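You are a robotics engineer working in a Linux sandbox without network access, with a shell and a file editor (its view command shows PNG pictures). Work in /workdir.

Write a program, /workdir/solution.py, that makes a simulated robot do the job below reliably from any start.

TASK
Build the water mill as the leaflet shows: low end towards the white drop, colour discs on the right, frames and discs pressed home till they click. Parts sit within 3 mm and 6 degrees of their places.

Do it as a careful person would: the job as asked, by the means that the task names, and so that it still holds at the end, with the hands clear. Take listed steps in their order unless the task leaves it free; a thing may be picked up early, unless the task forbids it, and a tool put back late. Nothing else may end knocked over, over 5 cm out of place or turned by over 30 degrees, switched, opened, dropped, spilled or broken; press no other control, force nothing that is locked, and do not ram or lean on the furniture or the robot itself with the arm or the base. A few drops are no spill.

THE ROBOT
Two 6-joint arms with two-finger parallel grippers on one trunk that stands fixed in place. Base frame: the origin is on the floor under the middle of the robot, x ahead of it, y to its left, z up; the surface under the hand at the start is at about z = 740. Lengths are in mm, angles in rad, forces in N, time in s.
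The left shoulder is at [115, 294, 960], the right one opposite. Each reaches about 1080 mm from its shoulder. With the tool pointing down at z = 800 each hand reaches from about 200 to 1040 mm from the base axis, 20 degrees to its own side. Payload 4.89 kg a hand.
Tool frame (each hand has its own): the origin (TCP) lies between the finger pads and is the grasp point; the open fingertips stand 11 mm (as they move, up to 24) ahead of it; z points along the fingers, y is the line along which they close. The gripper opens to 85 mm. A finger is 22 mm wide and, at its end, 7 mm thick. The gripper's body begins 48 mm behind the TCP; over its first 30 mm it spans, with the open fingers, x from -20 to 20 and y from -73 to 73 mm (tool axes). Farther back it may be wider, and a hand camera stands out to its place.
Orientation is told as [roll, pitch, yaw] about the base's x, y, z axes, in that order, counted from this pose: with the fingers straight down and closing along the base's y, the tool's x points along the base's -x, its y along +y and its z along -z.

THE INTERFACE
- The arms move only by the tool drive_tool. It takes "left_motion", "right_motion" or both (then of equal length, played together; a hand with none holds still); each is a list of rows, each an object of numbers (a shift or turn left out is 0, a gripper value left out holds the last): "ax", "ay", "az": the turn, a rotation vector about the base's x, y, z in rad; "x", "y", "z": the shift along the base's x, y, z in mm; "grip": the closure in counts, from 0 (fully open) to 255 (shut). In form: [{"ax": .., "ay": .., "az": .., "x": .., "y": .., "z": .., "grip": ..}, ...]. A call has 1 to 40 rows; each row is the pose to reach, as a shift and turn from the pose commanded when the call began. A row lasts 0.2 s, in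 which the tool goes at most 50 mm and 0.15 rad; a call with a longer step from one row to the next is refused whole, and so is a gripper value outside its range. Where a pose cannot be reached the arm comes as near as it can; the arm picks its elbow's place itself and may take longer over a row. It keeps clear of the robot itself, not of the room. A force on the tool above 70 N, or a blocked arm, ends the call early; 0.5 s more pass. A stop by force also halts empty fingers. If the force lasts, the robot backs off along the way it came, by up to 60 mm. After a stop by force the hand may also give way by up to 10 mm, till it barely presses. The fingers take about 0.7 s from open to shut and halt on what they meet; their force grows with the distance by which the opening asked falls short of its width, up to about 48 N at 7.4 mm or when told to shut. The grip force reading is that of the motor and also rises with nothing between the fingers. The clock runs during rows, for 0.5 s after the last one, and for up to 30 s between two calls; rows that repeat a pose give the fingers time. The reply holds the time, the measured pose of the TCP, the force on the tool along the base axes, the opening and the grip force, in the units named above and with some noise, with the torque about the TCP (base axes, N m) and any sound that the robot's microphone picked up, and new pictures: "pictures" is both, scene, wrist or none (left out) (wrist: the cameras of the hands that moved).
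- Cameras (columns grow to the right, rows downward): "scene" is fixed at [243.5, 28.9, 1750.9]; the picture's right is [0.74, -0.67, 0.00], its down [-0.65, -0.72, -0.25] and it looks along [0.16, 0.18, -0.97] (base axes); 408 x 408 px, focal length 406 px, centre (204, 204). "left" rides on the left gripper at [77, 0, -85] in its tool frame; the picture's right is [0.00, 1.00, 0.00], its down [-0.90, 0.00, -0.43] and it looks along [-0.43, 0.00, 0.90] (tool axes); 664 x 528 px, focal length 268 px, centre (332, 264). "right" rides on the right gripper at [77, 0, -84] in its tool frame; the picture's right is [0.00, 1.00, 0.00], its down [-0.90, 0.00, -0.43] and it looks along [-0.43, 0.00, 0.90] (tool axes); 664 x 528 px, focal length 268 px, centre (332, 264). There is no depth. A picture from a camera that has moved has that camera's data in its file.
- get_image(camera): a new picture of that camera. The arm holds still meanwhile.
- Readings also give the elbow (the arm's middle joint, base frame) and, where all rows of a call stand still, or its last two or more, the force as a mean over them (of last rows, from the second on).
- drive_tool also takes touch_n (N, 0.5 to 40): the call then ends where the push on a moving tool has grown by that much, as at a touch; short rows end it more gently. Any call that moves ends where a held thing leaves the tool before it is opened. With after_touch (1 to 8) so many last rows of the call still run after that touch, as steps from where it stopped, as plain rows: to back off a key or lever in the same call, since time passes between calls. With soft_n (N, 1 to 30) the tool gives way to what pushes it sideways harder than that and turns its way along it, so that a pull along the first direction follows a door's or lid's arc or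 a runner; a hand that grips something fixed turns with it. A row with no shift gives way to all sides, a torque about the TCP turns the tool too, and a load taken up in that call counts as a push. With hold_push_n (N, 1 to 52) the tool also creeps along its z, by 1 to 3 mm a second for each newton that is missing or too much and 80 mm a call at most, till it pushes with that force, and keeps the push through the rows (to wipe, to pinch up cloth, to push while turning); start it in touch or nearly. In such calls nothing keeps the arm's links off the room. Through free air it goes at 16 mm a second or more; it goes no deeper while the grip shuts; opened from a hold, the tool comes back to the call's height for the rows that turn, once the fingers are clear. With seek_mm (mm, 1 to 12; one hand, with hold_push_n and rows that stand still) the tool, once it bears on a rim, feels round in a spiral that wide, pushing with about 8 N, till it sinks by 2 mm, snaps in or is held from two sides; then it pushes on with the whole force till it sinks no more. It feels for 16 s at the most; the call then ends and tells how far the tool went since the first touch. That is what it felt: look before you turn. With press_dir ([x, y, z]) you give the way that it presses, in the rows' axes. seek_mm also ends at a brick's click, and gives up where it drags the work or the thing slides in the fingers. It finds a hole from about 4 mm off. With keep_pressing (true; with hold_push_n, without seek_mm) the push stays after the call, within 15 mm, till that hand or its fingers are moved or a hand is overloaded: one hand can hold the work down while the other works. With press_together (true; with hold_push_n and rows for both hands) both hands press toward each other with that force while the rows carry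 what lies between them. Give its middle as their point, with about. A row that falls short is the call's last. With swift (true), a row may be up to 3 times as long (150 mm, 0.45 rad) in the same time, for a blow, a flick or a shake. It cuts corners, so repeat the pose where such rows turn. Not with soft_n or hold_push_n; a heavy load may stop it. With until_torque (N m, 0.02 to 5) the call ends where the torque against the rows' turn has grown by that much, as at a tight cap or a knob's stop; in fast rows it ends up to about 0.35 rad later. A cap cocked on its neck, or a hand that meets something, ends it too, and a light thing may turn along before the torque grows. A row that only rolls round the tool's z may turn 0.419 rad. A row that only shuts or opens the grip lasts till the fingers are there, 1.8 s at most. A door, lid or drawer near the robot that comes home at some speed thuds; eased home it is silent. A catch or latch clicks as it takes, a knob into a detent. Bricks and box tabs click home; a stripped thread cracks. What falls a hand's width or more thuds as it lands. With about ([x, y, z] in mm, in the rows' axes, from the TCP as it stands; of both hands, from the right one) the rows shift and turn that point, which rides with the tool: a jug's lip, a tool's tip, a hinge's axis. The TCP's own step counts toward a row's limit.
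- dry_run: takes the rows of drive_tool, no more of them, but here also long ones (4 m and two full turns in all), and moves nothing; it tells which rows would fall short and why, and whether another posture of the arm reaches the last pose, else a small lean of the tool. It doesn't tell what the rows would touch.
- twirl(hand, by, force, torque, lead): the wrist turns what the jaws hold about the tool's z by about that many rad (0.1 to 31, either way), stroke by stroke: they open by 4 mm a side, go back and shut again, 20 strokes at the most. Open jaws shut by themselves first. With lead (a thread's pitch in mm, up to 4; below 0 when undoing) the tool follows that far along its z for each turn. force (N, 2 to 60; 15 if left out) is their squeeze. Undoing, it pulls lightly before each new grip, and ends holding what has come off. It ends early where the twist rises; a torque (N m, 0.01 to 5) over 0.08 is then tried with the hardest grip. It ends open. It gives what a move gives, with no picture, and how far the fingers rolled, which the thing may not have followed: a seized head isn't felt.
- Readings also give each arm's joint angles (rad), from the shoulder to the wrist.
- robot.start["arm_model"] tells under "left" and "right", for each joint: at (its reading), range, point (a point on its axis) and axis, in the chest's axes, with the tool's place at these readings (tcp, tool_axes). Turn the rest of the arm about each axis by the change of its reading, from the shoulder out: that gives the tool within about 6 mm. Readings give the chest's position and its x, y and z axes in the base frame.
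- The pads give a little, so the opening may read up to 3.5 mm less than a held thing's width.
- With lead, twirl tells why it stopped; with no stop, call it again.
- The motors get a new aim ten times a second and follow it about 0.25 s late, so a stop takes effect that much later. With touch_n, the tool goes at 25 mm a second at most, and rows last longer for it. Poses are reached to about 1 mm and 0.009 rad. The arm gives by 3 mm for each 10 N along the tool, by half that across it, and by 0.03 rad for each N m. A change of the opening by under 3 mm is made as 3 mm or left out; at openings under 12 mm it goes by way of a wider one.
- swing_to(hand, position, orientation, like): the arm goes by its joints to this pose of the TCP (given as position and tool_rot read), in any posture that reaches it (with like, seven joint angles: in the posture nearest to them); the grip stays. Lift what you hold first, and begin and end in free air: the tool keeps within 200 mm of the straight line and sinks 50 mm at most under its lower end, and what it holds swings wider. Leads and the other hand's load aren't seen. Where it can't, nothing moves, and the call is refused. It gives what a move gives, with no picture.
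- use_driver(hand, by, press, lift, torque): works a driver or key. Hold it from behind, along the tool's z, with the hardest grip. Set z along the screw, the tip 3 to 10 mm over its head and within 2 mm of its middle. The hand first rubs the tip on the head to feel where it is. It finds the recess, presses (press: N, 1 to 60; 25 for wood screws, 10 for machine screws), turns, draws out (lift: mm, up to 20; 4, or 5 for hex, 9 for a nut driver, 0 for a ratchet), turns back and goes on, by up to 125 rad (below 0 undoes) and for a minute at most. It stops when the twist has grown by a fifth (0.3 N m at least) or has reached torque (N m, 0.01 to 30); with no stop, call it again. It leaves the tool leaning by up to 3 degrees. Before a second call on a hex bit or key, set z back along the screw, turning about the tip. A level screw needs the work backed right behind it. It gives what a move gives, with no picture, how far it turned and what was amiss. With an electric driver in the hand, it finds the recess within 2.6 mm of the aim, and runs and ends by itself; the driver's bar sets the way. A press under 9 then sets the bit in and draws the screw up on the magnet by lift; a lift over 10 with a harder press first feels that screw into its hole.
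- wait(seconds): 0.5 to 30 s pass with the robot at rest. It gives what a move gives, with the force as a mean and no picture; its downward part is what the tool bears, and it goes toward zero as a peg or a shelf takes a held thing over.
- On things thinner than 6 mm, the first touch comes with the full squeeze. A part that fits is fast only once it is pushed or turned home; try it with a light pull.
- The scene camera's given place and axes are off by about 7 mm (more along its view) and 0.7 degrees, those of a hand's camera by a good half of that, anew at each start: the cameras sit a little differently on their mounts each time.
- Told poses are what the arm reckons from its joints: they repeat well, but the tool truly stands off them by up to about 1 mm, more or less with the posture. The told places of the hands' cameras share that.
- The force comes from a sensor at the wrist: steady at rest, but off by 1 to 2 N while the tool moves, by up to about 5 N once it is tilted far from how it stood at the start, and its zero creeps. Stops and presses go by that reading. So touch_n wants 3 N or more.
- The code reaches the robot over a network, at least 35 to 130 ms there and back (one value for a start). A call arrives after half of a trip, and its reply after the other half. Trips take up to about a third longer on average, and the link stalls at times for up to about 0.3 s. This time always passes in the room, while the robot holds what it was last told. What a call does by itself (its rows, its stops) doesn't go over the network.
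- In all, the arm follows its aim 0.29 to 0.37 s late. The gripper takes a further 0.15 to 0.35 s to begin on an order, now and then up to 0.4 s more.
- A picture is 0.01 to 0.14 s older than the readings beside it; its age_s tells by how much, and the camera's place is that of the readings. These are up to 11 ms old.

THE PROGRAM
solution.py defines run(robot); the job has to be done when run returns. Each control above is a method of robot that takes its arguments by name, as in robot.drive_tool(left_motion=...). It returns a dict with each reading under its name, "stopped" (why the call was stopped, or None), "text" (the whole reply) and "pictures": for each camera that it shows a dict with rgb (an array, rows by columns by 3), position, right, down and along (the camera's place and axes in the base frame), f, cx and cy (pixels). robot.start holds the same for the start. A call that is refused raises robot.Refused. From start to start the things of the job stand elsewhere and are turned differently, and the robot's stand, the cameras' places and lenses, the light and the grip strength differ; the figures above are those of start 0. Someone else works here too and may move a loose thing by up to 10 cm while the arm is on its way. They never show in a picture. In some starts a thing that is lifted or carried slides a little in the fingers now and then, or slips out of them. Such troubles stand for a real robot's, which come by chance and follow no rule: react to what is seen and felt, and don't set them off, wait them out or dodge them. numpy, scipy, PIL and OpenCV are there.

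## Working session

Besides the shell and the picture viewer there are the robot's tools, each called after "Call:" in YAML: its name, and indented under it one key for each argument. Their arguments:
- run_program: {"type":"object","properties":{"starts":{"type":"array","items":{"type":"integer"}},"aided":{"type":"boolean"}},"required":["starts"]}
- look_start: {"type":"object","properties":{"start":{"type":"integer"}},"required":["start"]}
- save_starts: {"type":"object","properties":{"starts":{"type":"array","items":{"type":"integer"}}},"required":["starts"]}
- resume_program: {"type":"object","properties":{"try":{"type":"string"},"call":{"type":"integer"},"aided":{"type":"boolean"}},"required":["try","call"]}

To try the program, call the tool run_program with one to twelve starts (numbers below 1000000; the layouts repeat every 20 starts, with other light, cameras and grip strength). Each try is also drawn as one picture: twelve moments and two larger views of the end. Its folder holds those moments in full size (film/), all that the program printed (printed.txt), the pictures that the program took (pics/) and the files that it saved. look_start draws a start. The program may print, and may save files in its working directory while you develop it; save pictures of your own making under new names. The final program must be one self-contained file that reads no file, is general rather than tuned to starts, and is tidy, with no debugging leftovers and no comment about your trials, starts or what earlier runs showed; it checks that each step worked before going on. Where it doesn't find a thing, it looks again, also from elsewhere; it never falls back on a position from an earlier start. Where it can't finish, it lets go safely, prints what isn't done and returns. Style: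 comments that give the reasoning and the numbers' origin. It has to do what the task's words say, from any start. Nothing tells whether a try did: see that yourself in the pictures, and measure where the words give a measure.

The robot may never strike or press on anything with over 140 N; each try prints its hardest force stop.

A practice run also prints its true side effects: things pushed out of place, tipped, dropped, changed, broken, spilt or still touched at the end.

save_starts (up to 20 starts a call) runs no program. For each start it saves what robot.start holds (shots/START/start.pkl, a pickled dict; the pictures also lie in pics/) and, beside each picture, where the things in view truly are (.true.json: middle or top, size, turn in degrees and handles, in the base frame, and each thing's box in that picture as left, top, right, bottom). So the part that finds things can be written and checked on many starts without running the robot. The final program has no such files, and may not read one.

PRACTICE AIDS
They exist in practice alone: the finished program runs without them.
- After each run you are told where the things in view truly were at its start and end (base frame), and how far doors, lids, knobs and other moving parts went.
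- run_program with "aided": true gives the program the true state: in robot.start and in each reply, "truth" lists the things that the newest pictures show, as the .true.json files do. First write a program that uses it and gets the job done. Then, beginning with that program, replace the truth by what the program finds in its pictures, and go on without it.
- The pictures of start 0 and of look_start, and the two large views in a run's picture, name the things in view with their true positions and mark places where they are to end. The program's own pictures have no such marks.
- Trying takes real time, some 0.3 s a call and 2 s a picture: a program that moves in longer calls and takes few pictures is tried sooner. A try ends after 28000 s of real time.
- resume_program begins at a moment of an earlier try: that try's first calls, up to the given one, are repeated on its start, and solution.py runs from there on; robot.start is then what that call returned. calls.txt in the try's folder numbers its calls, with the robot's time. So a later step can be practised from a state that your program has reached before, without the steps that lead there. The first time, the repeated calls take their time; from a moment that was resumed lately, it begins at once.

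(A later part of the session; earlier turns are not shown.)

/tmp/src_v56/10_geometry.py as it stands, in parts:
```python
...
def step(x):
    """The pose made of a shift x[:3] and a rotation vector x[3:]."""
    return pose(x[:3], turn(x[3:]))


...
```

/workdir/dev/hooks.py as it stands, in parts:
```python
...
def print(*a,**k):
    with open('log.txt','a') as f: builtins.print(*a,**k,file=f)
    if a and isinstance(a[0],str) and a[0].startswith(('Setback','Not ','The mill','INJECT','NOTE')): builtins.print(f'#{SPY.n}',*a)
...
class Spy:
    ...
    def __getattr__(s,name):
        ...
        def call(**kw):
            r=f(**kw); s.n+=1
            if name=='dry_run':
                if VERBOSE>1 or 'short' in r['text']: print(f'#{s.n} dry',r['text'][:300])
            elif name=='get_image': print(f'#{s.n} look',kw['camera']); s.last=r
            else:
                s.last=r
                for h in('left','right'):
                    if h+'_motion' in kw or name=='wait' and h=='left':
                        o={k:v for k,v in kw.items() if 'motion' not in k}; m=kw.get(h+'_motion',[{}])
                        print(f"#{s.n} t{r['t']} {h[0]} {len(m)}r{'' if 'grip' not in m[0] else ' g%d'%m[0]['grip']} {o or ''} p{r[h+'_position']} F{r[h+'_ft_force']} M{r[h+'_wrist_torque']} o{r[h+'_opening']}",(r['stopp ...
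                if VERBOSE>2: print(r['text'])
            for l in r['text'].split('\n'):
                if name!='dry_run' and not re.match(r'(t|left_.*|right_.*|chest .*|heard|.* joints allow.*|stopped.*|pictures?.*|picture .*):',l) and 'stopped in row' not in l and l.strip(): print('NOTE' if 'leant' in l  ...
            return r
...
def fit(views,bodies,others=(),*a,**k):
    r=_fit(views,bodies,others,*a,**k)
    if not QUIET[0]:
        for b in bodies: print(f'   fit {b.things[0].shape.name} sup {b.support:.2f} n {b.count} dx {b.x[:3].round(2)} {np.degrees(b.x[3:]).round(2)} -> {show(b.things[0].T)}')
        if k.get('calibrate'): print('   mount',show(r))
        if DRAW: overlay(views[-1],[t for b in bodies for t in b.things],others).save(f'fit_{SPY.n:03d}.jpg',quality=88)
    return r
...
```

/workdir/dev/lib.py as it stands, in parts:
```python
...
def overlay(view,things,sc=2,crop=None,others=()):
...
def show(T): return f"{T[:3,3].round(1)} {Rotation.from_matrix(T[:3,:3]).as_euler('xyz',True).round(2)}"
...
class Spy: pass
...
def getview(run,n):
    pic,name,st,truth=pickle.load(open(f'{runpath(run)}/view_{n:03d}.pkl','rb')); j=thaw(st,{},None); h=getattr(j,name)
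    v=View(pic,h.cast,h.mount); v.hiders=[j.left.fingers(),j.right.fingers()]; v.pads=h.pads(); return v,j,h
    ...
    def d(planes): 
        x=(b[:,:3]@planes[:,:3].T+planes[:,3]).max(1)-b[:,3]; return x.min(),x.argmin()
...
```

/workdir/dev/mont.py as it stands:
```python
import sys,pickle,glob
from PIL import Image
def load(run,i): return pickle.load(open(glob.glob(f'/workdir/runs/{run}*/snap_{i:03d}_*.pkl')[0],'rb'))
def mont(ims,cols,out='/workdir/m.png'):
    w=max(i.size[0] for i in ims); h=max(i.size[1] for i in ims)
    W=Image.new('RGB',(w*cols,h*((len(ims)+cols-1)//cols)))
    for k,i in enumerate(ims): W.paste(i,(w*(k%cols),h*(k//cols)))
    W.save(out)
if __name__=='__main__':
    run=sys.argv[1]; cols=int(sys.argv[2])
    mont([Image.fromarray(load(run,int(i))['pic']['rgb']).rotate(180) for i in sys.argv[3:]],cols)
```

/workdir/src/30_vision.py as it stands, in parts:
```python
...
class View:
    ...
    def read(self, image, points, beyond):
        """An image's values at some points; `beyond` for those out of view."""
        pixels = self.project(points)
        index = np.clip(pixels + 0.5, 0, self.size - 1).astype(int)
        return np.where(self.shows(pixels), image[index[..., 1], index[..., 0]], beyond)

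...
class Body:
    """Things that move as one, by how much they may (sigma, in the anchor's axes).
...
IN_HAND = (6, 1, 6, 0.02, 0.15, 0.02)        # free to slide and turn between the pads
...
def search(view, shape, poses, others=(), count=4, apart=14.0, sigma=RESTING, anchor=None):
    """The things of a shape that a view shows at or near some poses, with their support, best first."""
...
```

```bash
cd /workdir; grep -h "^note\|^NOTE" runs/056_*/log.txt | sort | uniq -c | sort -rn | head; sed -n '/===== strainer/,$p' runs/056_start99/log.txt | cut -c1-170 | head -150
```

```text
    752 note taken
===== strainer cpu 30
#231 t381.3 l 2r g153  p[402.1, 149.0, 1067.8] F[0.2, -0.8, -0.2] M[0.11, 0.03, 0.01] o34.0  
#232 t385.8 l 19r g153  p[299.1, -180.2, 831.4] F[-1.4, -2.1, -1.0] M[0.23, -0.24, 0.16] o34.0  
#233 look left
note taken
   fit strainer sup 1.00 n 327 dx [-2.29  1.04  0.05] [ 0.02 -0.13 -0.44] -> [ 306.8 -179.8  745. ] [ 0.03 -0.13  1.89]
#234 t387.2 l 2r  p[297.1, -180.0, 821.2] F[-2.0, -1.5, -0.4] M[0.15, -0.28, 0.13] o34.0  
#235 t389.5 l 8r {'touch_n': 8} p[296.6, -180.2, 785.8] F[-1.4, -1.5, -0.3] M[0.15, -0.21, 0.11] o34.0  
#236 t391.1 l 2r g255  p[296.6, -180.1, 785.8] F[-1.5, -1.5, -0.3] M[0.17, -0.2, 0.13] o13.9  
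   TAKE strainer [ 306.8 -179.8  745. ] [ 0.03 -0.13  1.89] lean in part 24 dir [ 0.41  0.   -0.91] world [ 0.41  0.01 -0.91] w14
#237 t392.8 l 5r  p[296.7, -180.4, 811.1] F[-2.0, -1.6, -2.2] M[0.16, -0.36, 0.11] o13.9  
#239 t398.0 l 20r  p[391.8, 149.3, 1077.9] F[-1.5, -2.3, -1.2] M[0.26, -0.25, 0.18] o13.9  
#240 t398.9 l 1r  p[391.8, 149.1, 1077.8] F[-1.3, -2.4, -1.3] M[0.26, -0.23, 0.18] o13.9  
#241 look left
note taken
   fit strainer sup 0.64 n 303 dx [-7.17  0.34 10.11] [ 0.    1.49 -0.35] -> [ 411.3  148.  1030.4] [-0.12  1.7  -3.86]
   fit basin sup 0.86 n 675 dx [ 0.82 -1.01 -0.4 ] [-0.14  0.42  0.06] -> [394.7 147.7 739.6] [-0.14  0.42 -4.26]
#242 t400.6 l 2r  p[383.3, 149.8, 1070.1] F[-1.6, -2.0, -1.0] M[0.21, -0.25, 0.17] o13.9  
#243 look left
note taken
   fit strainer sup 0.63 n 302 dx [-0.05 -0.16  0.01] [-0.01 -0.15  0.1 ] -> [ 404.1  148.3 1023.2] [-0.07  0.24 -4.24]
   fit basin sup 0.86 n 738 dx [ 0.77  0.05 -0.56] [-0.09  0.21  0.04] -> [395.5 147.7 739.4] [-0.09  0.21 -4.22]
#244 t402.1 l 2r  p[383.3, 149.1, 1066.4] F[-2.1, -2.2, -1.1] M[0.24, -0.31, 0.19] o13.9  
#245 t403.8 l 18r {'touch_n': 5} p[382.9, 149.1, 1065.1] F[-1.9, -1.8, -0.6] M[0.16, -0.29, 0.16] o13.9 stopped in row 5 (left hand): the force on the tool changed by as 
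#246 look left
note taken
   fit strainer sup 0.65 n 284 dx [-0.3  -0.09  0.49] [-0.13  0.2  -0.06] -> [ 404.   147.6 1017.8] [ 0.02  0.43 -4.13]
   fit basin sup 0.83 n 761 dx [-0.11 -0.03 -0.46] [-0.12  0.38 -0.06] -> [395.4 147.7 739.5] [-0.12  0.38 -4.28]
#247 t405.6 l 2r  p[383.3, 149.1, 1070.3] F[-2.5, -1.6, -1.8] M[0.14, -0.4, 0.12] o13.9  
#248 look left
note taken
   fit strainer sup 0.63 n 303 dx [ 0.58  0.09 -0.33] [ 0.14 -0.15  0.06] -> [ 403.8  147.6 1023.1] [-0.08  0.28 -4.25]
   fit basin sup 0.84 n 739 dx [ 0.16  0.09 -0.72] [-0.1   0.2   0.05] -> [395.5 147.8 739.3] [-0.1   0.2  -4.23]
#249 t407.7 l 2r  p[382.9, 149.1, 1066.0] F[-2.3, -1.4, -1.0] M[0.12, -0.34, 0.13] o13.9  
#250 t409.3 l 18r {'touch_n': 5} p[382.9, 149.2, 1065.1] F[-2.5, -1.7, -0.3] M[0.15, -0.35, 0.14] o13.9 stopped in row 5 (left hand): the force on the tool changed by as 
#251 look left
note taken
   fit strainer sup 0.68 n 275 dx [-0.23 -0.17  0.05] [-0.12  0.06 -0.02] -> [ 403.6  147.7 1018. ] [ 0.02  0.35 -4.18]
   fit basin sup 0.84 n 755 dx [-0.04 -0.04 -0.38] [-0.11  0.29 -0.06] -> [395.5 147.7 739.6] [-0.11  0.29 -4.29]
#252 t411.0 l 2r  p[382.7, 150.9, 1070.1] F[-1.9, -1.5, -1.6] M[0.14, -0.32, 0.13] o13.9  
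#253 look left
note taken
   fit strainer sup 0.64 n 302 dx [-0.19  0.25 -0.01] [ 0.11 -0.02  0.  ] -> [ 403.6  149.5 1023.1] [-0.07  0.32 -4.22]
   fit basin sup 0.83 n 738 dx [ 0.02 -0.02 -0.5 ] [-0.1   0.23  0.05] -> [395.5 147.7 739.5] [-0.1   0.23 -4.24]
#254 t412.7 l 2r  p[382.8, 151.2, 1066.6] F[-2.1, -1.6, -0.7] M[0.16, -0.29, 0.14] o13.9  
#255 t414.4 l 18r {'touch_n': 5} p[382.5, 150.5, 1065.0] F[-1.6, -1.2, -0.2] M[0.09, -0.22, 0.11] o13.9 stopped in row 6 (left hand): the force on the tool changed by as 
#256 look left
note taken
   fit strainer sup 0.77 n 249 dx [-0.07 -0.13  0.11] [0.08 0.1  0.05] -> [ 403.4  148.9 1017.9] [-0.13  0.42 -4.3 ]
   fit basin sup 0.84 n 781 dx [-0.08 -0.12 -0.4 ] [-0.11  0.36 -0.05] -> [395.4 147.6 739.6] [-0.11  0.36 -4.29]
#257 t416.0 l 2r  p[383.7, 147.5, 1070.1] F[-1.6, -1.7, -1.8] M[0.16, -0.3, 0.13] o13.9  
#258 look left
note taken
   fit strainer sup 0.64 n 302 dx [ 0.24  0.1  -0.3 ] [ 0.01 -0.1  -0.07] -> [ 404.4  146.  1023.2] [-0.17  0.32 -4.36]
   fit basin sup 0.84 n 737 dx [ 0.05  0.07 -0.51] [-0.13  0.28  0.1 ] -> [395.5 147.7 739.5] [-0.13  0.28 -4.19]
#259 t417.7 l 2r  p[383.3, 147.6, 1067.1] F[-1.9, -1.7, -1.2] M[0.15, -0.29, 0.16] o13.9  
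#260 t419.3 l 18r {'touch_n': 5} p[383.2, 147.5, 1065.0] F[-1.9, -1.5, -0.2] M[0.13, -0.26, 0.14] o13.9 stopped in row 5 (left hand): the force on the tool changed by as 
#261 look left
note taken
   fit strainer sup 0.64 n 300 dx [-0.19 -0.13  0.06] [-0.28  0.17 -0.1 ] -> [ 404.3  146.  1018.2] [ 0.04 -0.03 -4.15]
   fit basin sup 0.84 n 776 dx [-0.16 -0.02 -0.42] [-0.11  0.34 -0.02] -> [395.3 147.7 739.6] [-0.11  0.34 -4.22]
#262 t421.3 l 2r  p[385.2, 149.4, 1069.6] F[-2.1, -2.2, -1.8] M[0.22, -0.35, 0.16] o13.9  
#263 look left
note taken
   fit strainer sup 0.63 n 303 dx [0.15 0.16 0.14] [ 0.15 -0.18  0.09] -> [ 406.   148.  1022.5] [-0.05  0.31 -4.18]
   fit basin sup 0.84 n 734 dx [-0.04  0.03 -0.4 ] [-0.11  0.4   0.  ] -> [395.3 147.7 739.6] [-0.11  0.4  -4.22]
#264 t423.2 l 2r  p[384.9, 149.6, 1067.4] F[-2.0, -2.1, -1.5] M[0.21, -0.32, 0.15] o13.9  
#265 t424.9 l 18r {'touch_n': 5} p[384.7, 149.1, 1064.9] F[-2.4, -2.1, -0.7] M[0.2, -0.36, 0.16] o13.9 stopped in row 6 (left hand): the force on the tool changed by as m
#266 look left
note taken
   fit strainer sup 0.63 n 297 dx [-0.05 -0.41 -0.13] [-0.07  0.02 -0.01] -> [ 405.4  147.4 1017.9] [ 0.    0.45 -4.14]
   fit basin sup 0.83 n 750 dx [-0.07 -0.   -0.35] [-0.1   0.35  0.01] -> [395.2 147.7 739.7] [-0.1   0.35 -4.21]
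#267 t426.9 l 2r  p[381.7, 148.9, 1069.8] F[-1.8, -1.7, -2.0] M[0.17, -0.32, 0.14] o13.9  
#268 look left
note taken
   fit strainer sup 0.65 n 302 dx [ 0.04  0.41 -0.15] [ 0.15 -0.03  0.09] -> [ 402.4  147.5 1023. ] [-0.09  0.3  -4.28]
   fit basin sup 0.84 n 752 dx [ 0.16  0.07 -0.48] [-0.09  0.28 -0.09] -> [395.4 147.8 739.5] [-0.09  0.28 -4.3 ]
#269 t428.6 l 2r  p[381.5, 149.1, 1066.7] F[-1.5, -1.9, -0.7] M[0.19, -0.21, 0.15] o13.9  
#270 t430.3 l 18r {'touch_n': 5} p[381.4, 149.0, 1064.9] F[-1.6, -1.6, 0.2] M[0.16, -0.21, 0.14] o13.9 stopped in row 6 (left hand): the force on the tool changed by as m
#271 look left
note taken
   fit strainer sup 0.79 n 243 dx [ 0.   -0.29  0.17] [-0.15 -0.31 -0.08] -> [ 402.4  147.4 1018. ] [ 0.01 -0.01 -4.15]
   fit basin sup 0.84 n 773 dx [ 0.11 -0.08 -0.42] [-0.09  0.36  0.06] -> [395.5 147.7 739.6] [-0.09  0.36 -4.25]
#272 t432.5 l 2r  p[384.1, 152.3, 1069.8] F[-1.5, -1.6, -1.2] M[0.16, -0.25, 0.14] o13.9  
#273 look left
note taken
   fit strainer sup 0.64 n 301 dx [-0.08 -0.07  0.03] [ 0.07  0.22 -0.04] -> [ 404.6  150.2 1022.7] [-0.59  0.72 -4.22]
   fit basin sup 0.85 n 725 dx [ 0.53 -0.05 -0.6 ] [-0.1   0.18 -0.05] -> [396.  147.6 739.4] [-0.1   0.18 -4.3 ]
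#274 t434.5 l 2r  p[383.8, 152.2, 1066.4] F[-1.8, -2.4, -0.9] M[0.27, -0.27, 0.19] o13.9  
#275 t436.1 l 18r {'touch_n': 5} p[383.6, 152.1, 1065.2] F[-1.9, -1.8, -0.3] M[0.2, -0.32, 0.16] o13.9 stopped in row 5 (left hand): the force on the tool changed by as m
#276 look left
note taken
   fit strainer sup 0.65 n 299 dx [ 0.21  0.1  -0.03] [0.14 0.31 0.02] -> [ 404.1  150.4 1018.1] [-0.09  0.52 -4.28]
   fit basin sup 0.82 n 760 dx [-0.95 -0.06 -0.43] [-0.11  0.35  0.07] -> [395.  147.6 739.6] [-0.11  0.35 -4.23]
#277 t437.9 l 2r  p[383.0, 146.3, 1070.0] F[-1.2, -1.2, -1.4] M[0.11, -0.22, 0.1] o13.9  
#278 look left
note taken
   fit strainer sup 0.64 n 302 dx [-0.17  0.02  0.13] [-0.17 -0.25 -0.02] -> [ 403.9  144.7 1022.9] [-0.04  0.27 -4.24]
   fit basin sup 0.86 n 734 dx [ 0.65  0.14 -0.52] [-0.12  0.16 -0.  ] -> [395.7 147.7 739.5] [-0.12  0.16 -4.23]
#279 t439.5 l 2r  p[382.0, 146.4, 1066.5] F[-1.2, -1.7, -1.6] M[0.16, -0.23, 0.14] o13.9  
#280 t441.2 l 18r {'touch_n': 5} p[382.2, 146.5, 1065.0] F[-1.6, -1.3, -0.1] M[0.07, -0.27, 0.11] o13.9 stopped in row 5 (left hand): the force on the tool changed by as 
#281 look left
note taken
   fit strainer sup 0.65 n 294 dx [ 0.08 -0.01 -0.32] [0.03 0.05 0.05] -> [ 402.8  144.9 1018.2] [-0.05  0.32 -4.18]
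   fit basin sup 0.86 n 778 dx [-0.46  0.11 -0.41] [-0.13  0.38 -0.02] -> [395.3 147.8 739.6] [-0.13  0.38 -4.25]
#282 t443.5 l 5r  p[382.0, 146.3, 1101.3] F[-1.9, -2.2, -1.4] M[0.23, -0.3, 0.16] o13.9  
Setback: the strainer does not go into its place.
#284 t449.4 l 20r  p[283.8, -152.7, 848.4] F[-1.9, -1.9, -1.1] M[0.21, -0.26, 0.15] o13.9  
#285 t450.5 l 2r  p[284.0, -152.8, 816.3] F[-2.1, -1.6, -1.2] M[0.17, -0.3, 0.16] o13.9  
#286 t455.0 l 20r {'touch_n': 4} p[284.3, -152.8, 792.1] F[-2.1, -2.1, 0.4] M[0.26, -0.25, 0.18] o13.9 stopped in row 20 (left hand): the force on the tool changed by as 
#287 t456.6 l 2r g177  p[284.3, -152.8, 792.1] F[-2.2, -1.8, -0.2] M[0.19, -0.28, 0.16] o25.8  
#288 t458.3 l 5r  p[283.6, -152.7, 836.9] F[-1.6, -1.8, -1.8] M[0.18, -0.3, 0.14] o25.8  
#290 t462.3 l 15r  p[279.6, 116.3, 1105.6] F[-1.1, -1.2, -0.3] M[0.15, -0.19, 0.04] o25.8  
#291 t464.4 l 2r g0  p[279.6, 116.3, 1105.6] F[-1.3, -1.2, -0.4] M[0.16, -0.2, 0.02] o85.3  
#292 look left
note taken
#294 t466.2 l 4r  p[299.4, 45.4, 1072.4] F[-1.0, -1.2, -0.1] M[0.13, -0.11, 0.09] o85.3  
#295 look left
note taken
#297 t470.6 l 17r  p[395.4, 179.2, 1052.9] F[0.3, 0.7, 1.2] M[-0.13, 0.02, 0.02] o85.3  
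#298 look left
note taken
   fit basin sup 0.85 n 2558 dx [ 0.8   0.65 -0.5 ] [-0.08  0.05 -0.1 ] -> [396.1 148.4 739.5] [-0.08  0.05 -4.35]
   search tray [(0.99, [411.0, -117.0, 741.0], -1), (0.99, [411.0, -117.0, 741.0], -1), (0.94, [411.0, -116.0, 741.0], -1)]
   search tray [(0.97, [379.0, 415.0, 741.0], 3), (0.89, [382.0, 411.0, 741.0], 1), (0.81, [388.0, 412.0, 741.0], 1)]
   fit wheel sup 0.81 n 395 dx [-0.29 -0.17  1.06] [-0.18  0.    0.67] -> [355.9 151.4 816.2] [-0.26  0.05 -3.68]
   fit basin sup 0.86 n 2158 dx [ 0.01  0.08 -0.52] [-0.08  0.05 -0.06] -> [396.1 148.5 739.5] [-0.08  0.05 -4.41]
   fit wheel sup 0.67 n 123 dx [ 1.87  1.51 -2.02] [ 1.46 -0.    0.78] -> [428.  147.7 888.7] [ 1.39  0.04 -3.63]
   fit basin sup 0.86 n 2426 dx [-0.06 -0.1  -0.49] [-0.08  0.07  0.07] -> [396.1 148.4 739.5] [-0.08  0.07 -4.35]
   fit bridge sup 0.92 n 479 dx [ 0.06 -0.03  0.18] [ 0.13  0.17 -0.11] -> [428.2 146.2 907.7] [ 0.05  0.24 -4.45]
   fit basin sup 0.84 n 2073 dx [ 0.02  0.07 -0.57] [-0.08  0.03  0.03] -> [396.1 148.5 739.4] [-0.08  0.03 -4.31]
   fit hopper sup 0.87 n 408 dx [-0.06 -0.01  0.36] [-0.06  0.91 -0.3 ] -> [402.6 148.2 946.1] [-0.14  0.94 -4.62]
   fit basin sup 0.85 n 2152 dx [-0.14  0.03 -0.51] [-0.06  0.15  0.04] -> [396.  148.5 739.5] [-0.06  0.15 -4.27]
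#300 t481.1 l 17r  p[257.1, -163.0, 928.8] F[-1.6, -0.6, -0.7] M[0.06, -0.25, 0.05] o85.3  
#301 look left
note taken
#303 t484.5 l 12r  p[305.0, -164.5, 935.8] F[0.3, 0.0, 0.8] M[-0.03, 0.05, 0.01] o85.3  
#304 look left
note taken
#306 t489.6 l 20r  p[280.6, -111.7, 928.9] F[-1.3, -1.8, -0.2] M[0.19, -0.16, 0.14] o85.3  
#307 look left
note taken
   search strainer [(1.0, [295.0, -153.0, 745.0], -4), (1.0, [295.0, -153.0, 745.0], 176), (0.52, [291.0, -207.0, 745.0], 175)]
   RECOGNISED strainer 3 views near [ 305. -155.  763.] [ 295.  -153.3  745. ] [  0.     0.   175.59]
== checkpoint 307 after call 307
===== strainer cpu 54
#309 t495.3 l 2r g153  p[280.6, -111.7, 928.8] F[-1.4, -1.9, -0.1] M[0.2, -0.17, 0.14] o34.3  
#310 t500.0 l 20r g153  p[285.4, -152.5, 896.4] F[-1.8, -2.3, -0.8] M[0.25, -0.26, 0.18] o34.3  
#311 t501.3 l 3r g153  p[284.5, -152.7, 831.2] F[-1.8, -2.1, -0.4] M[0.21, -0.24, 0.16] o34.3  
#312 look left
```

```bash
cd /workdir && sed -n '/===== first frame/,/===== lower wheel/p' runs/056_start93/log.txt | grep -v "search tray\|look left" | cut -c1-180 | head -170
```

```text
===== first frame cpu 6
#16 t20.9 l 2r g166  p[637.7, 389.9, 1052.8] F[0.6, 1.5, -0.9] M[-0.15, 0.06, 0.02] o29.7  
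#17 t25.6 l 20r g166  p[636.0, 619.6, 970.8] F[1.3, 2.7, -1.2] M[-0.14, 0.08, 0.18] o29.7  
#18 t27.1 l 4r g166  p[635.6, 654.0, 958.9] F[0.9, 3.5, -1.1] M[-0.19, 0.02, 0.13] o29.7  
note taken
   fit frame sup 0.97 n 95 dx [ 1.84 -0.56 -0.44] [-0.02  0.    0.52] -> [638.7 674.5 748.6] [-0.02  0.    0.64]
#20 t28.4 l 2r  p[636.9, 653.5, 948.5] F[1.1, 3.4, -1.4] M[-0.15, 0.05, 0.17] o29.7  
#21 t30.8 l 8r {'touch_n': 8} p[637.0, 653.7, 913.7] F[1.4, 4.0, -1.4] M[-0.2, 0.09, 0.22] o29.7  
#22 t32.5 l 2r g255  p[636.9, 653.7, 913.7] F[1.6, 3.8, -1.1] M[-0.2, 0.09, 0.26] o26.4  
   TAKE frame [638.7 674.5 748.6] [-0.02  0.    0.64] lean in part 55 dir [ 0.    0.82 -0.57] world [-0.01  0.82 -0.57] w26.4
#23 t34.0 l 5r  p[637.0, 653.6, 937.9] F[1.3, 3.8, -1.9] M[-0.13, 0.08, 0.18] o0.0 stopped in row 5 (left hand): the held thing left the tool; the commanded pose is now the measure
Setback: the frame has left the fingers.
#25 t38.0 l 15r  p[530.9, 358.1, 1108.9] F[0.0, 0.7, -1.4] M[-0.09, -0.03, -0.02] o0.0  
#26 t39.9 l 2r g0  p[530.9, 358.2, 1108.9] F[-0.1, 0.6, -1.1] M[-0.09, -0.03, -0.01] o85.1  
note taken
#29 t42.2 l 6r  p[541.9, 255.6, 1072.0] F[-0.2, -0.6, -0.9] M[0.06, -0.03, 0.04] o85.1  
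note taken
#32 t46.6 l 17r  p[638.0, 390.0, 1051.7] F[-0.2, 1.7, -0.8] M[-0.2, -0.04, 0.0] o85.1  
note taken
   fit basin sup 0.94 n 1740 dx [ 0.46  0.12 -1.55] [-0.    0.24  0.  ] -> [637.9 358.4 738.4] [-0.    0.24  7.79]
   fit frame sup 0.72 n 447 dx [-0.33  0.65 -0.51] [0.04 0.   0.32] -> [636.  731.7 748.5] [0.04 0.   0.41]
#35 t50.7 l 12r  p[584.1, 680.2, 1013.3] F[0.4, -1.0, -1.9] M[0.15, -0.04, 0.08] o85.1  
note taken
#38 t54.1 l 12r  p[666.3, 610.6, 1012.4] F[0.6, 1.8, -0.3] M[-0.23, 0.06, 0.04] o85.1  
note taken
#41 t56.6 l 7r  p[719.9, 629.8, 1013.1] F[0.4, 1.5, 0.5] M[-0.23, 0.01, 0.05] o85.1  
note taken
   search frame [(0.34, [683.0, 718.0, 749.0], 170), (0.28, [685.0, 727.0, 749.0], -135), (0.28, [673.0, 726.0, 749.0], -135)]
   RECOGNISED frame 3 views near [666. 694. 798.] [717.9 709.4 832.6] [-121.96   77.03   70.8 ]
   fit wheel sup 0.92 n 478 dx [ 0.32  0.2  -0.76] [ 0.22  0.   -0.02] -> [595.5  94.5 786.2] [0.22 0.   1.26]
   fit wheel sup 0.88 n 485 dx [ 0.18  0.38 -0.69] [ 0.19  0.   -0.13] -> [695.3  96.5 786.3] [0.19 0.   1.4 ]
   fit bridge sup 0.92 n 776 dx [ 0.48  0.18 -0.8 ] [-0.02 -0.2   0.04] -> [636.  577.  744.2] [-0.02 -0.2  90.71]
   fit hopper sup 0.97 n 212 dx [-0.18  0.64 -0.05] [0.03 0.02 0.6 ] -> [496.3 158.7 747.9] [0.03 0.02 0.9 ]
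   fit disc sup 0.84 n 170 dx [ 0.93 -0.19 -0.1 ] [-0.03 -0.01 -0.  ] -> [494.  693.7 744.9] [-0.03 -0.01  0.  ]
   fit disc sup 0.85 n 171 dx [-0.43  0.35 -0.22] [-0.02  0.   -0.  ] -> [496.  594.1 744.8] [-0.02  0.   -0.  ]
   fit strainer sup 1.00 n 166 dx [0.2  1.22 0.17] [-0.   -0.   -0.07] -> [501.4  28.8 745.2] [-0.   -0.    3.95]
== checkpoint 042 after call 42
===== first frame cpu 10
   TAKE frame [717.9 709.4 832.6] [-121.96   77.03   70.8 ] None
#44 t61.5 l 2r g171  p[719.9, 629.9, 1013.2] F[0.7, 1.5, 0.4] M[-0.23, 0.05, 0.07] o27.9  
#45 t64.3 l 10r g171  p[696.8, 681.8, 948.3] F[0.0, 0.7, -0.2] M[-0.09, -0.02, 0.0] o27.9  
note taken
   fit frame sup 0.28 n 116 dx [-1.47  1.89  0.  ] [ 0.06 -0.04 -0.06] -> [715.8 710.3 833.5] [-122.08   76.94   70.72]
Setback: the frame is not where it was.
#48 t69.5 l 20r  p[559.2, 412.4, 1082.0] F[0.1, 0.0, -0.8] M[0.0, 0.01, 0.02] o27.9  
#49 t71.2 l 5r  p[531.9, 358.4, 1108.3] F[0.6, 0.5, -1.5] M[-0.05, 0.05, -0.01] o27.9  
#50 t73.6 l 2r g0  p[531.9, 358.4, 1108.3] F[0.5, 0.6, -1.5] M[-0.06, 0.04, -0.01] o85.1  
note taken
#53 t75.8 l 6r  p[542.3, 255.8, 1071.2] F[-0.5, -1.1, -1.4] M[0.13, -0.1, 0.07] o85.1  
note taken
#56 t80.2 l 17r  p[638.0, 390.6, 1051.3] F[0.3, 0.9, -0.9] M[-0.08, 0.01, 0.03] o85.1  
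note taken
   fit basin sup 0.94 n 1740 dx [ 0.16 -0.17 -1.67] [0.01 0.26 0.01] -> [638.1 358.2 738.3] [0.01 0.26 7.8 ]
   fit frame sup 0.73 n 447 dx [ 0.11 -0.25 -0.51] [0.02 0.02 0.05] -> [636.1 731.5 748.5] [0.02 0.02 0.46]
#59 t84.3 l 12r  p[550.8, 676.6, 1037.3] F[-0.1, -0.8, -1.1] M[0.11, -0.08, 0.08] o85.1  
note taken
#62 t87.8 l 12r  p[633.6, 607.3, 1037.4] F[0.7, 1.6, -0.3] M[-0.21, 0.08, 0.04] o85.1  
note taken
#65 t90.0 l 6r  p[687.1, 626.9, 1037.3] F[0.3, 2.0, 0.5] M[-0.29, -0.01, 0.06] o85.1  
note taken
   search frame [(0.39, [673.0, 722.0, 749.0], -138), (0.26, [685.0, 709.0, 749.0], 164), (0.24, [611.0, 695.0, 749.0], 165)]
   RECOGNISED frame 3 views near [633. 691. 822.] [649.2 694.3 749.7] [ 5.13 -6.12 11.59]
   fit wheel sup 0.89 n 475 dx [-0.1   0.02 -0.7 ] [ 0.21  0.   -0.06] -> [595.4  94.5 786.3] [0.21 0.   1.2 ]
   fit wheel sup 0.89 n 484 dx [-0.03 -0.11 -0.73] [0.19 0.   0.15] -> [695.3  96.4 786.3] [ 0.19 -0.    1.56]
   fit bridge sup 0.94 n 770 dx [-0.24 -0.1  -0.83] [ 0.03 -0.16 -0.05] -> [636.1 576.8 744.2] [ 0.03 -0.16 90.67]
   fit hopper sup 0.99 n 212 dx [-0.02 -0.1  -0.06] [ 0.04  0.02 -0.14] -> [496.3 158.6 747.9] [0.04 0.02 0.76]
   fit disc sup 0.81 n 170 dx [ 0.17 -0.16 -0.05] [-0.03 -0.02 -0.  ] -> [494.2 693.6 744.9] [-0.03 -0.02  0.  ]
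   fit disc sup 0.82 n 171 dx [ 0.47 -0.31 -0.16] [-0.  0. -0.] -> [496.4 593.8 744.8] [-0.  0. -0.]
   fit strainer sup 1.00 n 165 dx [-0.01 -0.13  0.16] [-0.   -0.    0.03] -> [501.4  28.6 745.2] [-0.   -0.    3.98]
== checkpoint 066 after call 66
===== first frame cpu 15
#68 t94.9 l 2r g166  p[687.0, 626.9, 1037.4] F[0.0, 2.0, 0.0] M[-0.27, -0.02, 0.05] o29.9  
#69 t99.6 l 20r g166  p[645.5, 647.8, 975.1] F[1.0, 3.4, 0.0] M[-0.32, 0.05, 0.21] o29.9  
#70 t101.8 l 7r g166  p[632.8, 654.5, 956.2] F[1.4, 3.9, -0.7] M[-0.22, 0.07, 0.28] o29.9  
note taken
   fit frame sup 0.19 n 86 dx [-0.04  1.4   0.  ] [-0.01  0.03  0.01] -> [649.5 693.1 749. ] [ 5.12 -6.13 11.56]
Setback: the frame is not where it was.
#73 t105.6 l 14r  p[532.0, 358.0, 1109.3] F[-0.3, -0.6, -1.5] M[0.08, -0.08, 0.03] o29.9  
#74 t107.4 l 2r g0  p[532.1, 358.1, 1109.3] F[-0.2, -0.8, -1.2] M[0.11, -0.07, 0.04] o85.1  
note taken
#77 t109.6 l 6r  p[542.1, 255.9, 1070.6] F[0.0, 0.0, -0.5] M[0.01, 0.01, 0.03] o85.1  
note taken
#80 t114.0 l 17r  p[638.1, 390.5, 1051.2] F[0.7, 0.9, 0.4] M[-0.15, 0.07, 0.05] o85.1  
note taken
   fit basin sup 0.94 n 1741 dx [-0.11  0.22 -1.58] [ 0.02  0.23 -0.  ] -> [638.  358.4 738.4] [0.02 0.23 7.8 ]
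   fit frame sup 0.72 n 447 dx [-0.23  0.22 -0.47] [ 0.02 -0.02 -0.03] -> [635.9 731.7 748.5] [ 0.02 -0.02  0.43]
#83 t118.0 l 12r  p[559.1, 670.0, 1051.2] F[0.2, -1.5, -1.6] M[0.21, -0.06, 0.1] o85.1  
note taken
#86 t121.4 l 12r  p[641.5, 601.0, 1050.5] F[0.3, 2.2, -0.1] M[-0.3, 0.03, 0.02] o85.1  
note taken
#89 t123.7 l 6r  p[695.4, 621.1, 1050.8] F[-0.4, 1.8, -0.1] M[-0.23, -0.08, 0.04] o85.1  
note taken
   search frame [(0.42, [673.0, 726.0, 749.0], -131), (0.35, [685.0, 719.0, 749.0], 172), (0.28, [671.0, 710.0, 749.0], 164)]
   RECOGNISED frame 3 views near [642. 685. 836.] [637.9 674.2 748.4] [-6.41  0.23  0.96]
   fit wheel sup 0.89 n 477 dx [ 0.31  0.07 -0.75] [ 0.21  0.   -0.01] -> [595.7  94.6 786.2] [0.21 0.   1.2 ]
   fit wheel sup 0.87 n 485 dx [ 0.34  0.1  -0.69] [ 0.19  0.   -0.14] -> [695.6  96.5 786.3] [0.19 0.   1.41]
   fit bridge sup 0.91 n 776 dx [ 0.25  0.12 -0.81] [ 0.07 -0.18  0.05] -> [636.  577.  744.2] [ 0.07 -0.18 90.72]
   fit hopper sup 0.98 n 212 dx [ 0.21  0.14 -0.02] [ 0.04  0.03 -0.04] -> [496.5 158.7 748. ] [0.04 0.03 0.72]
   fit disc sup 0.86 n 170 dx [-0.14  0.44 -0.11] [-0.03 -0.01 -0.  ] -> [494.1 694.  744.9] [-0.03 -0.01  0.  ]
   fit disc sup 0.82 n 171 dx [-0.4   0.32 -0.19] [-0.02  0.01 -0.  ] -> [496.  594.1 744.8] [-0.02  0.01 -0.  ]
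   fit strainer sup 1.00 n 166 dx [0.25 0.14 0.16] [-0.    0.    0.01] -> [501.7  28.8 745.2] [-0.    0.    3.99]
== checkpoint 090 after call 90
===== first frame cpu 19
#92 t128.6 l 2r g166  p[695.4, 621.1, 1051.0] F[-0.3, 1.8, -0.2] M[-0.24, -0.06, 0.05] o29.3  
#93 t133.3 l 20r g166  p[652.0, 658.7, 983.5] F[1.1, 3.0, -0.8] M[-0.26, 0.1, 0.16] o29.3  
#94 t135.7 l 8r g166  p[637.2, 671.5, 959.6] F[1.5, 3.4, -0.6] M[-0.29, 0.11, 0.21] o29.3  
note taken
   fit frame sup 0.99 n 97 dx [0.79 0.36 0.  ] [-0.06  0.12  0.11] -> [638.8 673.8 748.3] [-6.47  0.17  0.81]
#96 t137.0 l 2r  p[637.7, 671.7, 949.8] F[1.4, 3.4, -0.7] M[-0.27, 0.11, 0.19] o29.3  
#97 t139.3 l 8r {'touch_n': 8} p[637.4, 671.3, 915.5] F[0.4, 2.8, 0.8] M[-0.22, 0.05, 0.18] o29.3  
#98 t140.9 l 2r g255  p[637.7, 671.2, 915.2] F[2.2, 2.3, 2.1] M[-0.33, 0.19, 0.26] o26.4  
   TAKE frame [638.8 673.8 748.3] [-6.47  0.17  0.81] lean in part 55 dir [ 0.    0.82 -0.57] world [-0.01  0.75 -0.66] w26.4
#99 t142.6 l 5r  p[637.3, 671.5, 940.0] F[0.4, 3.8, -2.4] M[-0.23, 0.02, 0.06] o26.4  
note taken
   fit frame sup 0.91 n 161 dx [-0.31 -0.56  0.09] [-0.33  0.1  -0.11] -> [638.6 673.9 772.8] [-6.48 -0.09  0.61]
#101 t144.0 l 2r  p[637.7, 671.7, 949.7] F[0.7, 3.4, -2.1] M[-0.22, 0.04, 0.1] o26.4  
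#103 t148.6 l 18r  p[660.2, 287.9, 949.3] F[1.0, 3.7, -1.2] M[-0.3, 0.05, 0.22] o26.4  
note taken
   fit frame sup 0.95 n 160 dx [-0.05 -0.05 -0.09] [ 0.07 -0.08  0.09] -> [657.2 308.5 783.4] [-0.14  0.41  7.88]
   fit basin sup 0.84 n 394 dx [ 0.35 -0.8  -0.65] [-0.   -0.01 -0.3 ] -> [638.4 357.7 739.4] [-0.   -0.01  7.5 ]
#105 t150.0 l 2r  p[658.9, 286.8, 935.8] F[1.2, 3.8, -1.8] M[-0.24, 0.07, 0.24] o26.4  
note taken
   fit frame sup 0.97 n 160 dx [ 0.41 -0.01  0.31] [-0.03  0.03 -0.05] -> [657.3 308.6 770.1] [ 0.06 -0.08  7.39]
   fit basin sup 0.86 n 411 dx [-0.03  0.73 -0.82] [-0.17  0.    0.01] -> [638.3 358.4 739.2] [-0.17  0.    7.51]
#107 t151.4 l 2r  p[658.8, 287.0, 932.3] F[1.7, 4.1, -1.4] M[-0.33, 0.11, 0.31] o26.4  
#108 t155.9 l 19r {'touch_n': 5} p[658.8, 287.0, 913.6] F[1.2, 4.1, -0.1] M[-0.22, 0.08, 0.22] o26.4 stopped in row 19 (left hand): the force on the tool changed by as much as was 
note taken
   fit frame sup 0.98 n 139 dx [-0.09  0.24 -0.39] [-0.02  0.02 -0.01] -> [657.5 308.6 748.1] [ 0.08 -0.1   7.38]
   fit basin sup 0.78 n 424 dx [ 0.07  0.13 -0.9 ] [-0.13 -0.   -0.02] -> [638.4 358.6 739.1] [-0.13 -0.    7.49]
#110 t157.7 l 2r g166  p[658.9, 287.0, 913.7] F[1.3, 3.7, -1.3] M[-0.19, 0.09, 0.25] o29.9  
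#111 t159.4 l 5r  p[658.5, 287.4, 958.2] F[2.0, 4.1, -1.3] M[-0.22, 0.14, 0.31] o29.9  
note taken
   fit frame sup 0.97 n 89 dx [ 2.43  0.05 -1.  ] [ 1.05 -0.37 -0.27] -> [659.8 310.6 746.2] [ 0.92 -0.37  7.22]
   fit basin sup 0.83 n 414 dx [-0.24  0.2  -0.96] [-0.22 -0.01  0.03] -> [638.1 358.7 739. ] [-0.22 -0.01  7.52]
== checkpoint 112 after call 112
===== first frame cpu 21
#114 t161.3 l 2r g255  p[658.4, 287.5, 958.3] F[1.2, 3.9, -0.8] M[-0.26, 0.07, 0.22] o0.0  
#115 t163.7 l 8r g255  p[656.7, 309.9, 946.9] F[-0.3, -0.2, 0.1] M[0.03, -0.05, 0.0] o0.0  
#116 t167.0 l 13r {'touch_n': 5} p[656.9, 309.9, 932.6] F[-0.1, 0.4, 0.6] M[-0.03, -0.02, 0.02] o0.0 stopped in row 13 (left hand): the force on the tool changed by as much as was 
#117 t169.3 l 7r  p[656.8, 309.8, 932.4] F[-2.6, 0.3, 10.8] M[-0.01, 0.07, 0.03] o0.0  
#118 t171.5 l 7r  p[656.5, 309.6, 932.2] F[-5.1, 0.3, 21.6] M[0.02, 0.13, 0.04] o0.0  
#119 t173.6 l 7r  p[656.3, 309.8, 931.3] F[-10.1, 2.1, 30.5] M[-0.02, 0.22, 0.02] o0.0  {'heard': 'snap'}
#120 t175.8 l 7r  p[657.0, 309.3, 932.3] F[-0.1, -0.2, -0.7] M[0.03, -0.03, 0.01] o0.0  
#121 t177.1 l 3r  p[656.4, 309.6, 947.4] F[0.1, 0.2, -0.2] M[-0.02, 0.0, -0.01] o0.0  
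#122 t179.2 l 2r g0  p[656.4, 309.6, 947.3] F[-0.1, 0.3, -0.5] M[-0.04, -0.01, -0.01] o85.1  
note taken
   fit basin sup 0.91 n 629 dx [ 1.58 -1.9  -0.59] [-0.   -0.05  0.27] -> [639.9 357.  739.4] [-0.   -0.05  7.8 ]
== checkpoint 123 after call 123
===== second frame cpu 21
#125 t181.6 l 2r g166  p[656.4, 309.6, 947.3] F[-0.1, 0.5, -0.3] M[-0.06, -0.02, 0.0] o29.3  
#126 t184.5 l 10r g166  p[634.1, 710.6, 958.4] F[1.5, 3.4, -1.4] M[-0.15, 0.09, 0.22] o29.3  
note taken
   fit frame sup 0.97 n 92 dx [ 2.46 -0.42 -0.47] [-0.04  0.03  0.44] -> [638.4 731.3 748.5] [-0.04  0.03  0.86]
#128 t185.8 l 2r  p[637.2, 710.0, 948.8] F[1.3, 4.4, -1.7] M[-0.19, 0.07, 0.21] o29.3  
#129 t188.2 l 8r {'touch_n': 8} p[637.0, 710.4, 913.3] F[1.3, 3.9, -0.7] M[-0.27, 0.08, 0.19] o29.3  
#130 t189.7 l 2r g255  p[636.9, 710.4, 913.3] F[1.0, 3.8, -0.8] M[-0.24, 0.04, 0.19] o26.4  
   TAKE frame [638.4 731.3 748.5] [-0.04  0.03  0.86] lean in part 55 dir [ 0.    0.82 -0.57] world [-0.01  0.82 -0.57] w26.4
#131 t191.1 l 5r  p[637.1, 710.4, 938.0] F[1.8, 3.5, -1.3] M[-0.17, 0.12, 0.24] o0.0 stopped in row 5 (left hand): the held thing left the tool; the commanded pose is now the measu
Setback: the frame has left the fingers.
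#133 t195.2 l 15r  p[533.2, 357.3, 1109.8] F[0.1, 0.1, -1.0] M[-0.01, 0.0, 0.02] o0.0  
#134 t197.1 l 2r g0  p[533.1, 357.1, 1110.1] F[0.2, 0.1, -0.8] M[-0.02, 0.02, 0.02] o85.1  
note taken
#137 t199.3 l 6r  p[544.6, 254.4, 1072.0] F[-0.8, -0.6, -0.6] M[0.07, -0.1, 0.07] o85.1  
note taken
#140 t203.9 l 17r  p[639.7, 388.7, 1053.0] F[0.0, 1.1, -0.6] M[-0.14, -0.02, 0.03] o85.1  
note taken
   fit basin sup 0.93 n 1848 dx [ 0.43  0.95 -1.46] [ 0.09  0.14 -0.01] -> [640.2 358.  738.5] [0.09 0.14 7.78]
#143 t207.8 l 8r  p[666.3, 695.6, 1012.4] F[-0.1, 1.8, -0.9] M[-0.2, -0.04, 0.0] o85.1  
note taken
#146 t210.9 l 10r  p[701.6, 687.7, 1006.8] F[0.1, 2.5, 0.5] M[-0.36, -0.01, 0.06] o85.1  
```

```bash
cd /workdir && sed -i "s/|stopped\.\*|pictures/|taken|stopped.*|pictures/; s/and l.strip(): print/and l.strip() not in ('','taken'): print/" dev/hooks.py && cat > /tmp/e.py <<'EOF'
exec(open('dev/lib.py').read())
v,j,h=getview('56_99',241)
load=h.load; T0=load.T.copy(); others=[t for t in j.things if t is not load]
print(show(T0))
ims=[overlay(v,[load],3,40,others)]
for reaches in ((8,6,4,3,2,2),(4,3,2,2),(2,2)):
    load.T=T0; b=Body([load],h.T,IN_HAND); fit([v],[b],others,reaches); print(reaches,b.support,b.count,b.x.round(2)); ims.append(overlay(v,[load],3,40,others))
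W=Image.new('RGB',(2000,1100))
for k,im in enumerate(ims): im.thumbnail((1000,550)); W.paste(im,(k%2*1000,k//2*550))
W.save('m.png')
EOF
python3 /tmp/e.py
```

```text
[ 401.7  148.4 1037. ] [ 0.03  0.21 -4.18]
(8, 6, 4, 3, 2, 2) 0.6381578947368421 304 [-6.98  0.33 10.43  0.    0.03 -0.01]
(4, 3, 2, 2) 0.17973856209150327 306 [-1.68 -0.4   2.56 -0.01  0.   -0.01]
(2, 2) 0.1590909090909091 308 [-0.93 -0.13  0.95 -0.    0.01 -0.  ]
```

View /workdir/m.png

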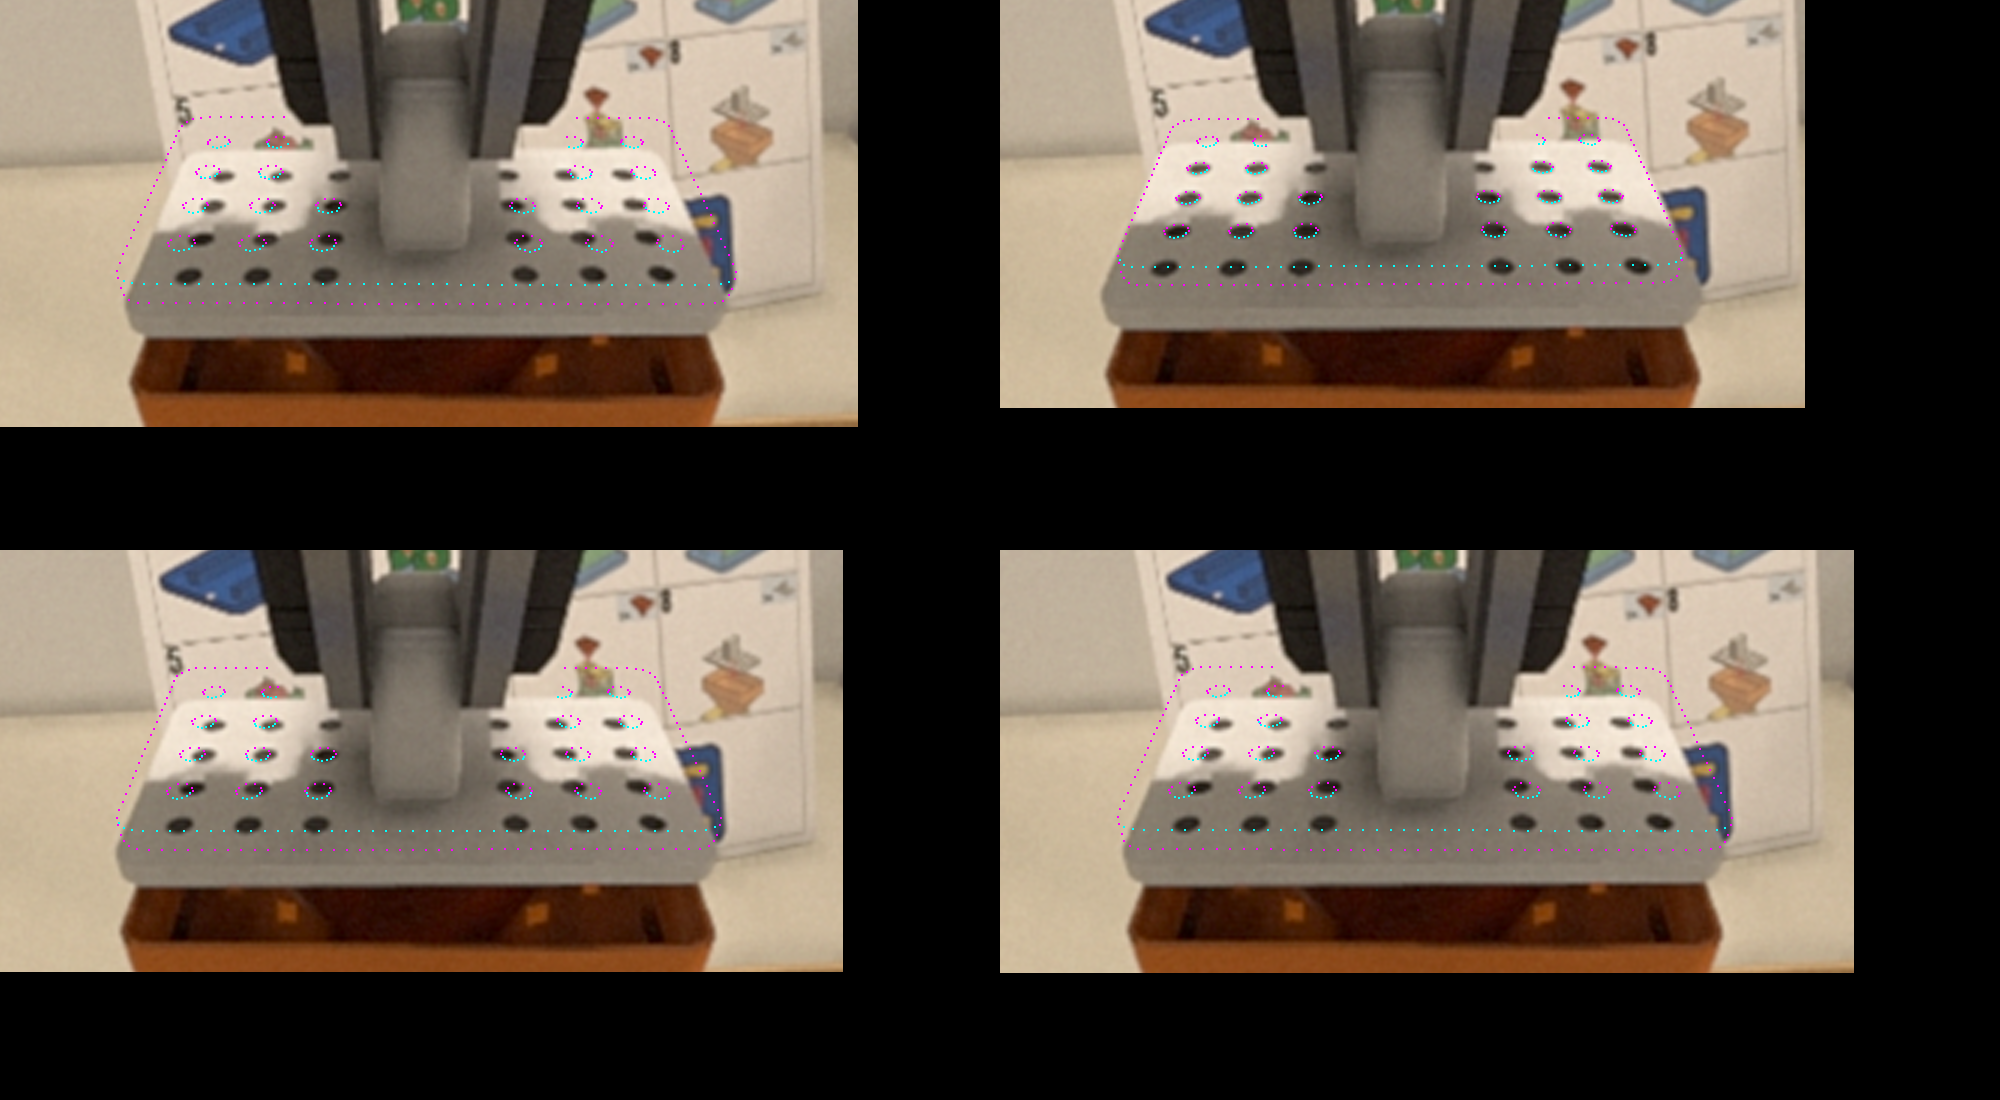

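```bash
cd /workdir && cat > /tmp/f.py <<'EOF'
import glob,re,collections,numpy as np
S=collections.defaultdict(list)
for f in glob.glob('runs/056_*/log.txt')+glob.glob('runs/046_*/log.txt'):
    held=None
    for l in open(f):
        m=re.match(r'   TAKE (\w+).* w',l)
        if m: held=m[1]
        if held and (re.search(r' g(?!255)\d+ ',l) or 'Setback' in l): held=None
        m=re.match(r'   fit (\w+) sup ([\d.]+) n (\d+)',l)
        if m and m[1]==held and not(held=='strainer' and '99' in f): S[held].append(float(m[2]))
for k,v in S.items(): print(k,len(v),np.percentile(v,[0,2,10,50,90]).round(2))
EOF
python3 /tmp/f.py; cat > /tmp/g.py <<'EOF'
exec(open('dev/lib.py').read())
v,j,h=getview('56_99',241)
load=h.load; others=[t for t in j.things if t is not load]
slides = itertools.product(range(-21, 22, 3), range(-21, 22, 3), np.radians(range(-45, 46, 5)))
poses = np.array([h.T @ step(np.array([x, 0, z, 0, a, 0])) @ h.hold for x, z, a in slides])
t0=time.time()
for s,f in search(v, load.shape, poses, others, 6, 6, IN_HAND, h.T): print(round(s,2),show(f.T))
print(time.time()-t0)
EOF
python3 /tmp/g.py
```

```text
frame 151 [0.83 0.88 0.9  0.94 0.97]
wheel 145 [0.59 0.63 0.7  0.78 0.85]
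disc 184 [0.77 0.82 0.9  0.96 1.  ]
bridge 69 [0.81 0.81 0.85 0.9  0.96]
hopper 70 [0.82 0.9  0.93 0.96 0.99]
strainer 70 [0.9  0.92 0.94 0.98 1.  ]
0.38 [ 400.1  148.4 1041.9] [ -1.81 -39.41  -3.84]
0.2 [ 387.3  148.  1046.6] [ 1.38 -4.55 -2.38]
0.19 [ 392.8  147.8 1046.7] [ -0.2  -22.36  -3.35]
0.19 [ 407.9  148.2 1045.4] [  0.61 -55.66  -4.44]
0.17 [ 410.2  146.5 1051.2] [ -1.76 -54.05  -3.14]
0.11 [ 397.7  147.8 1051.1] [ -0.15 -33.36  -2.87]
0.4021298885345459
```

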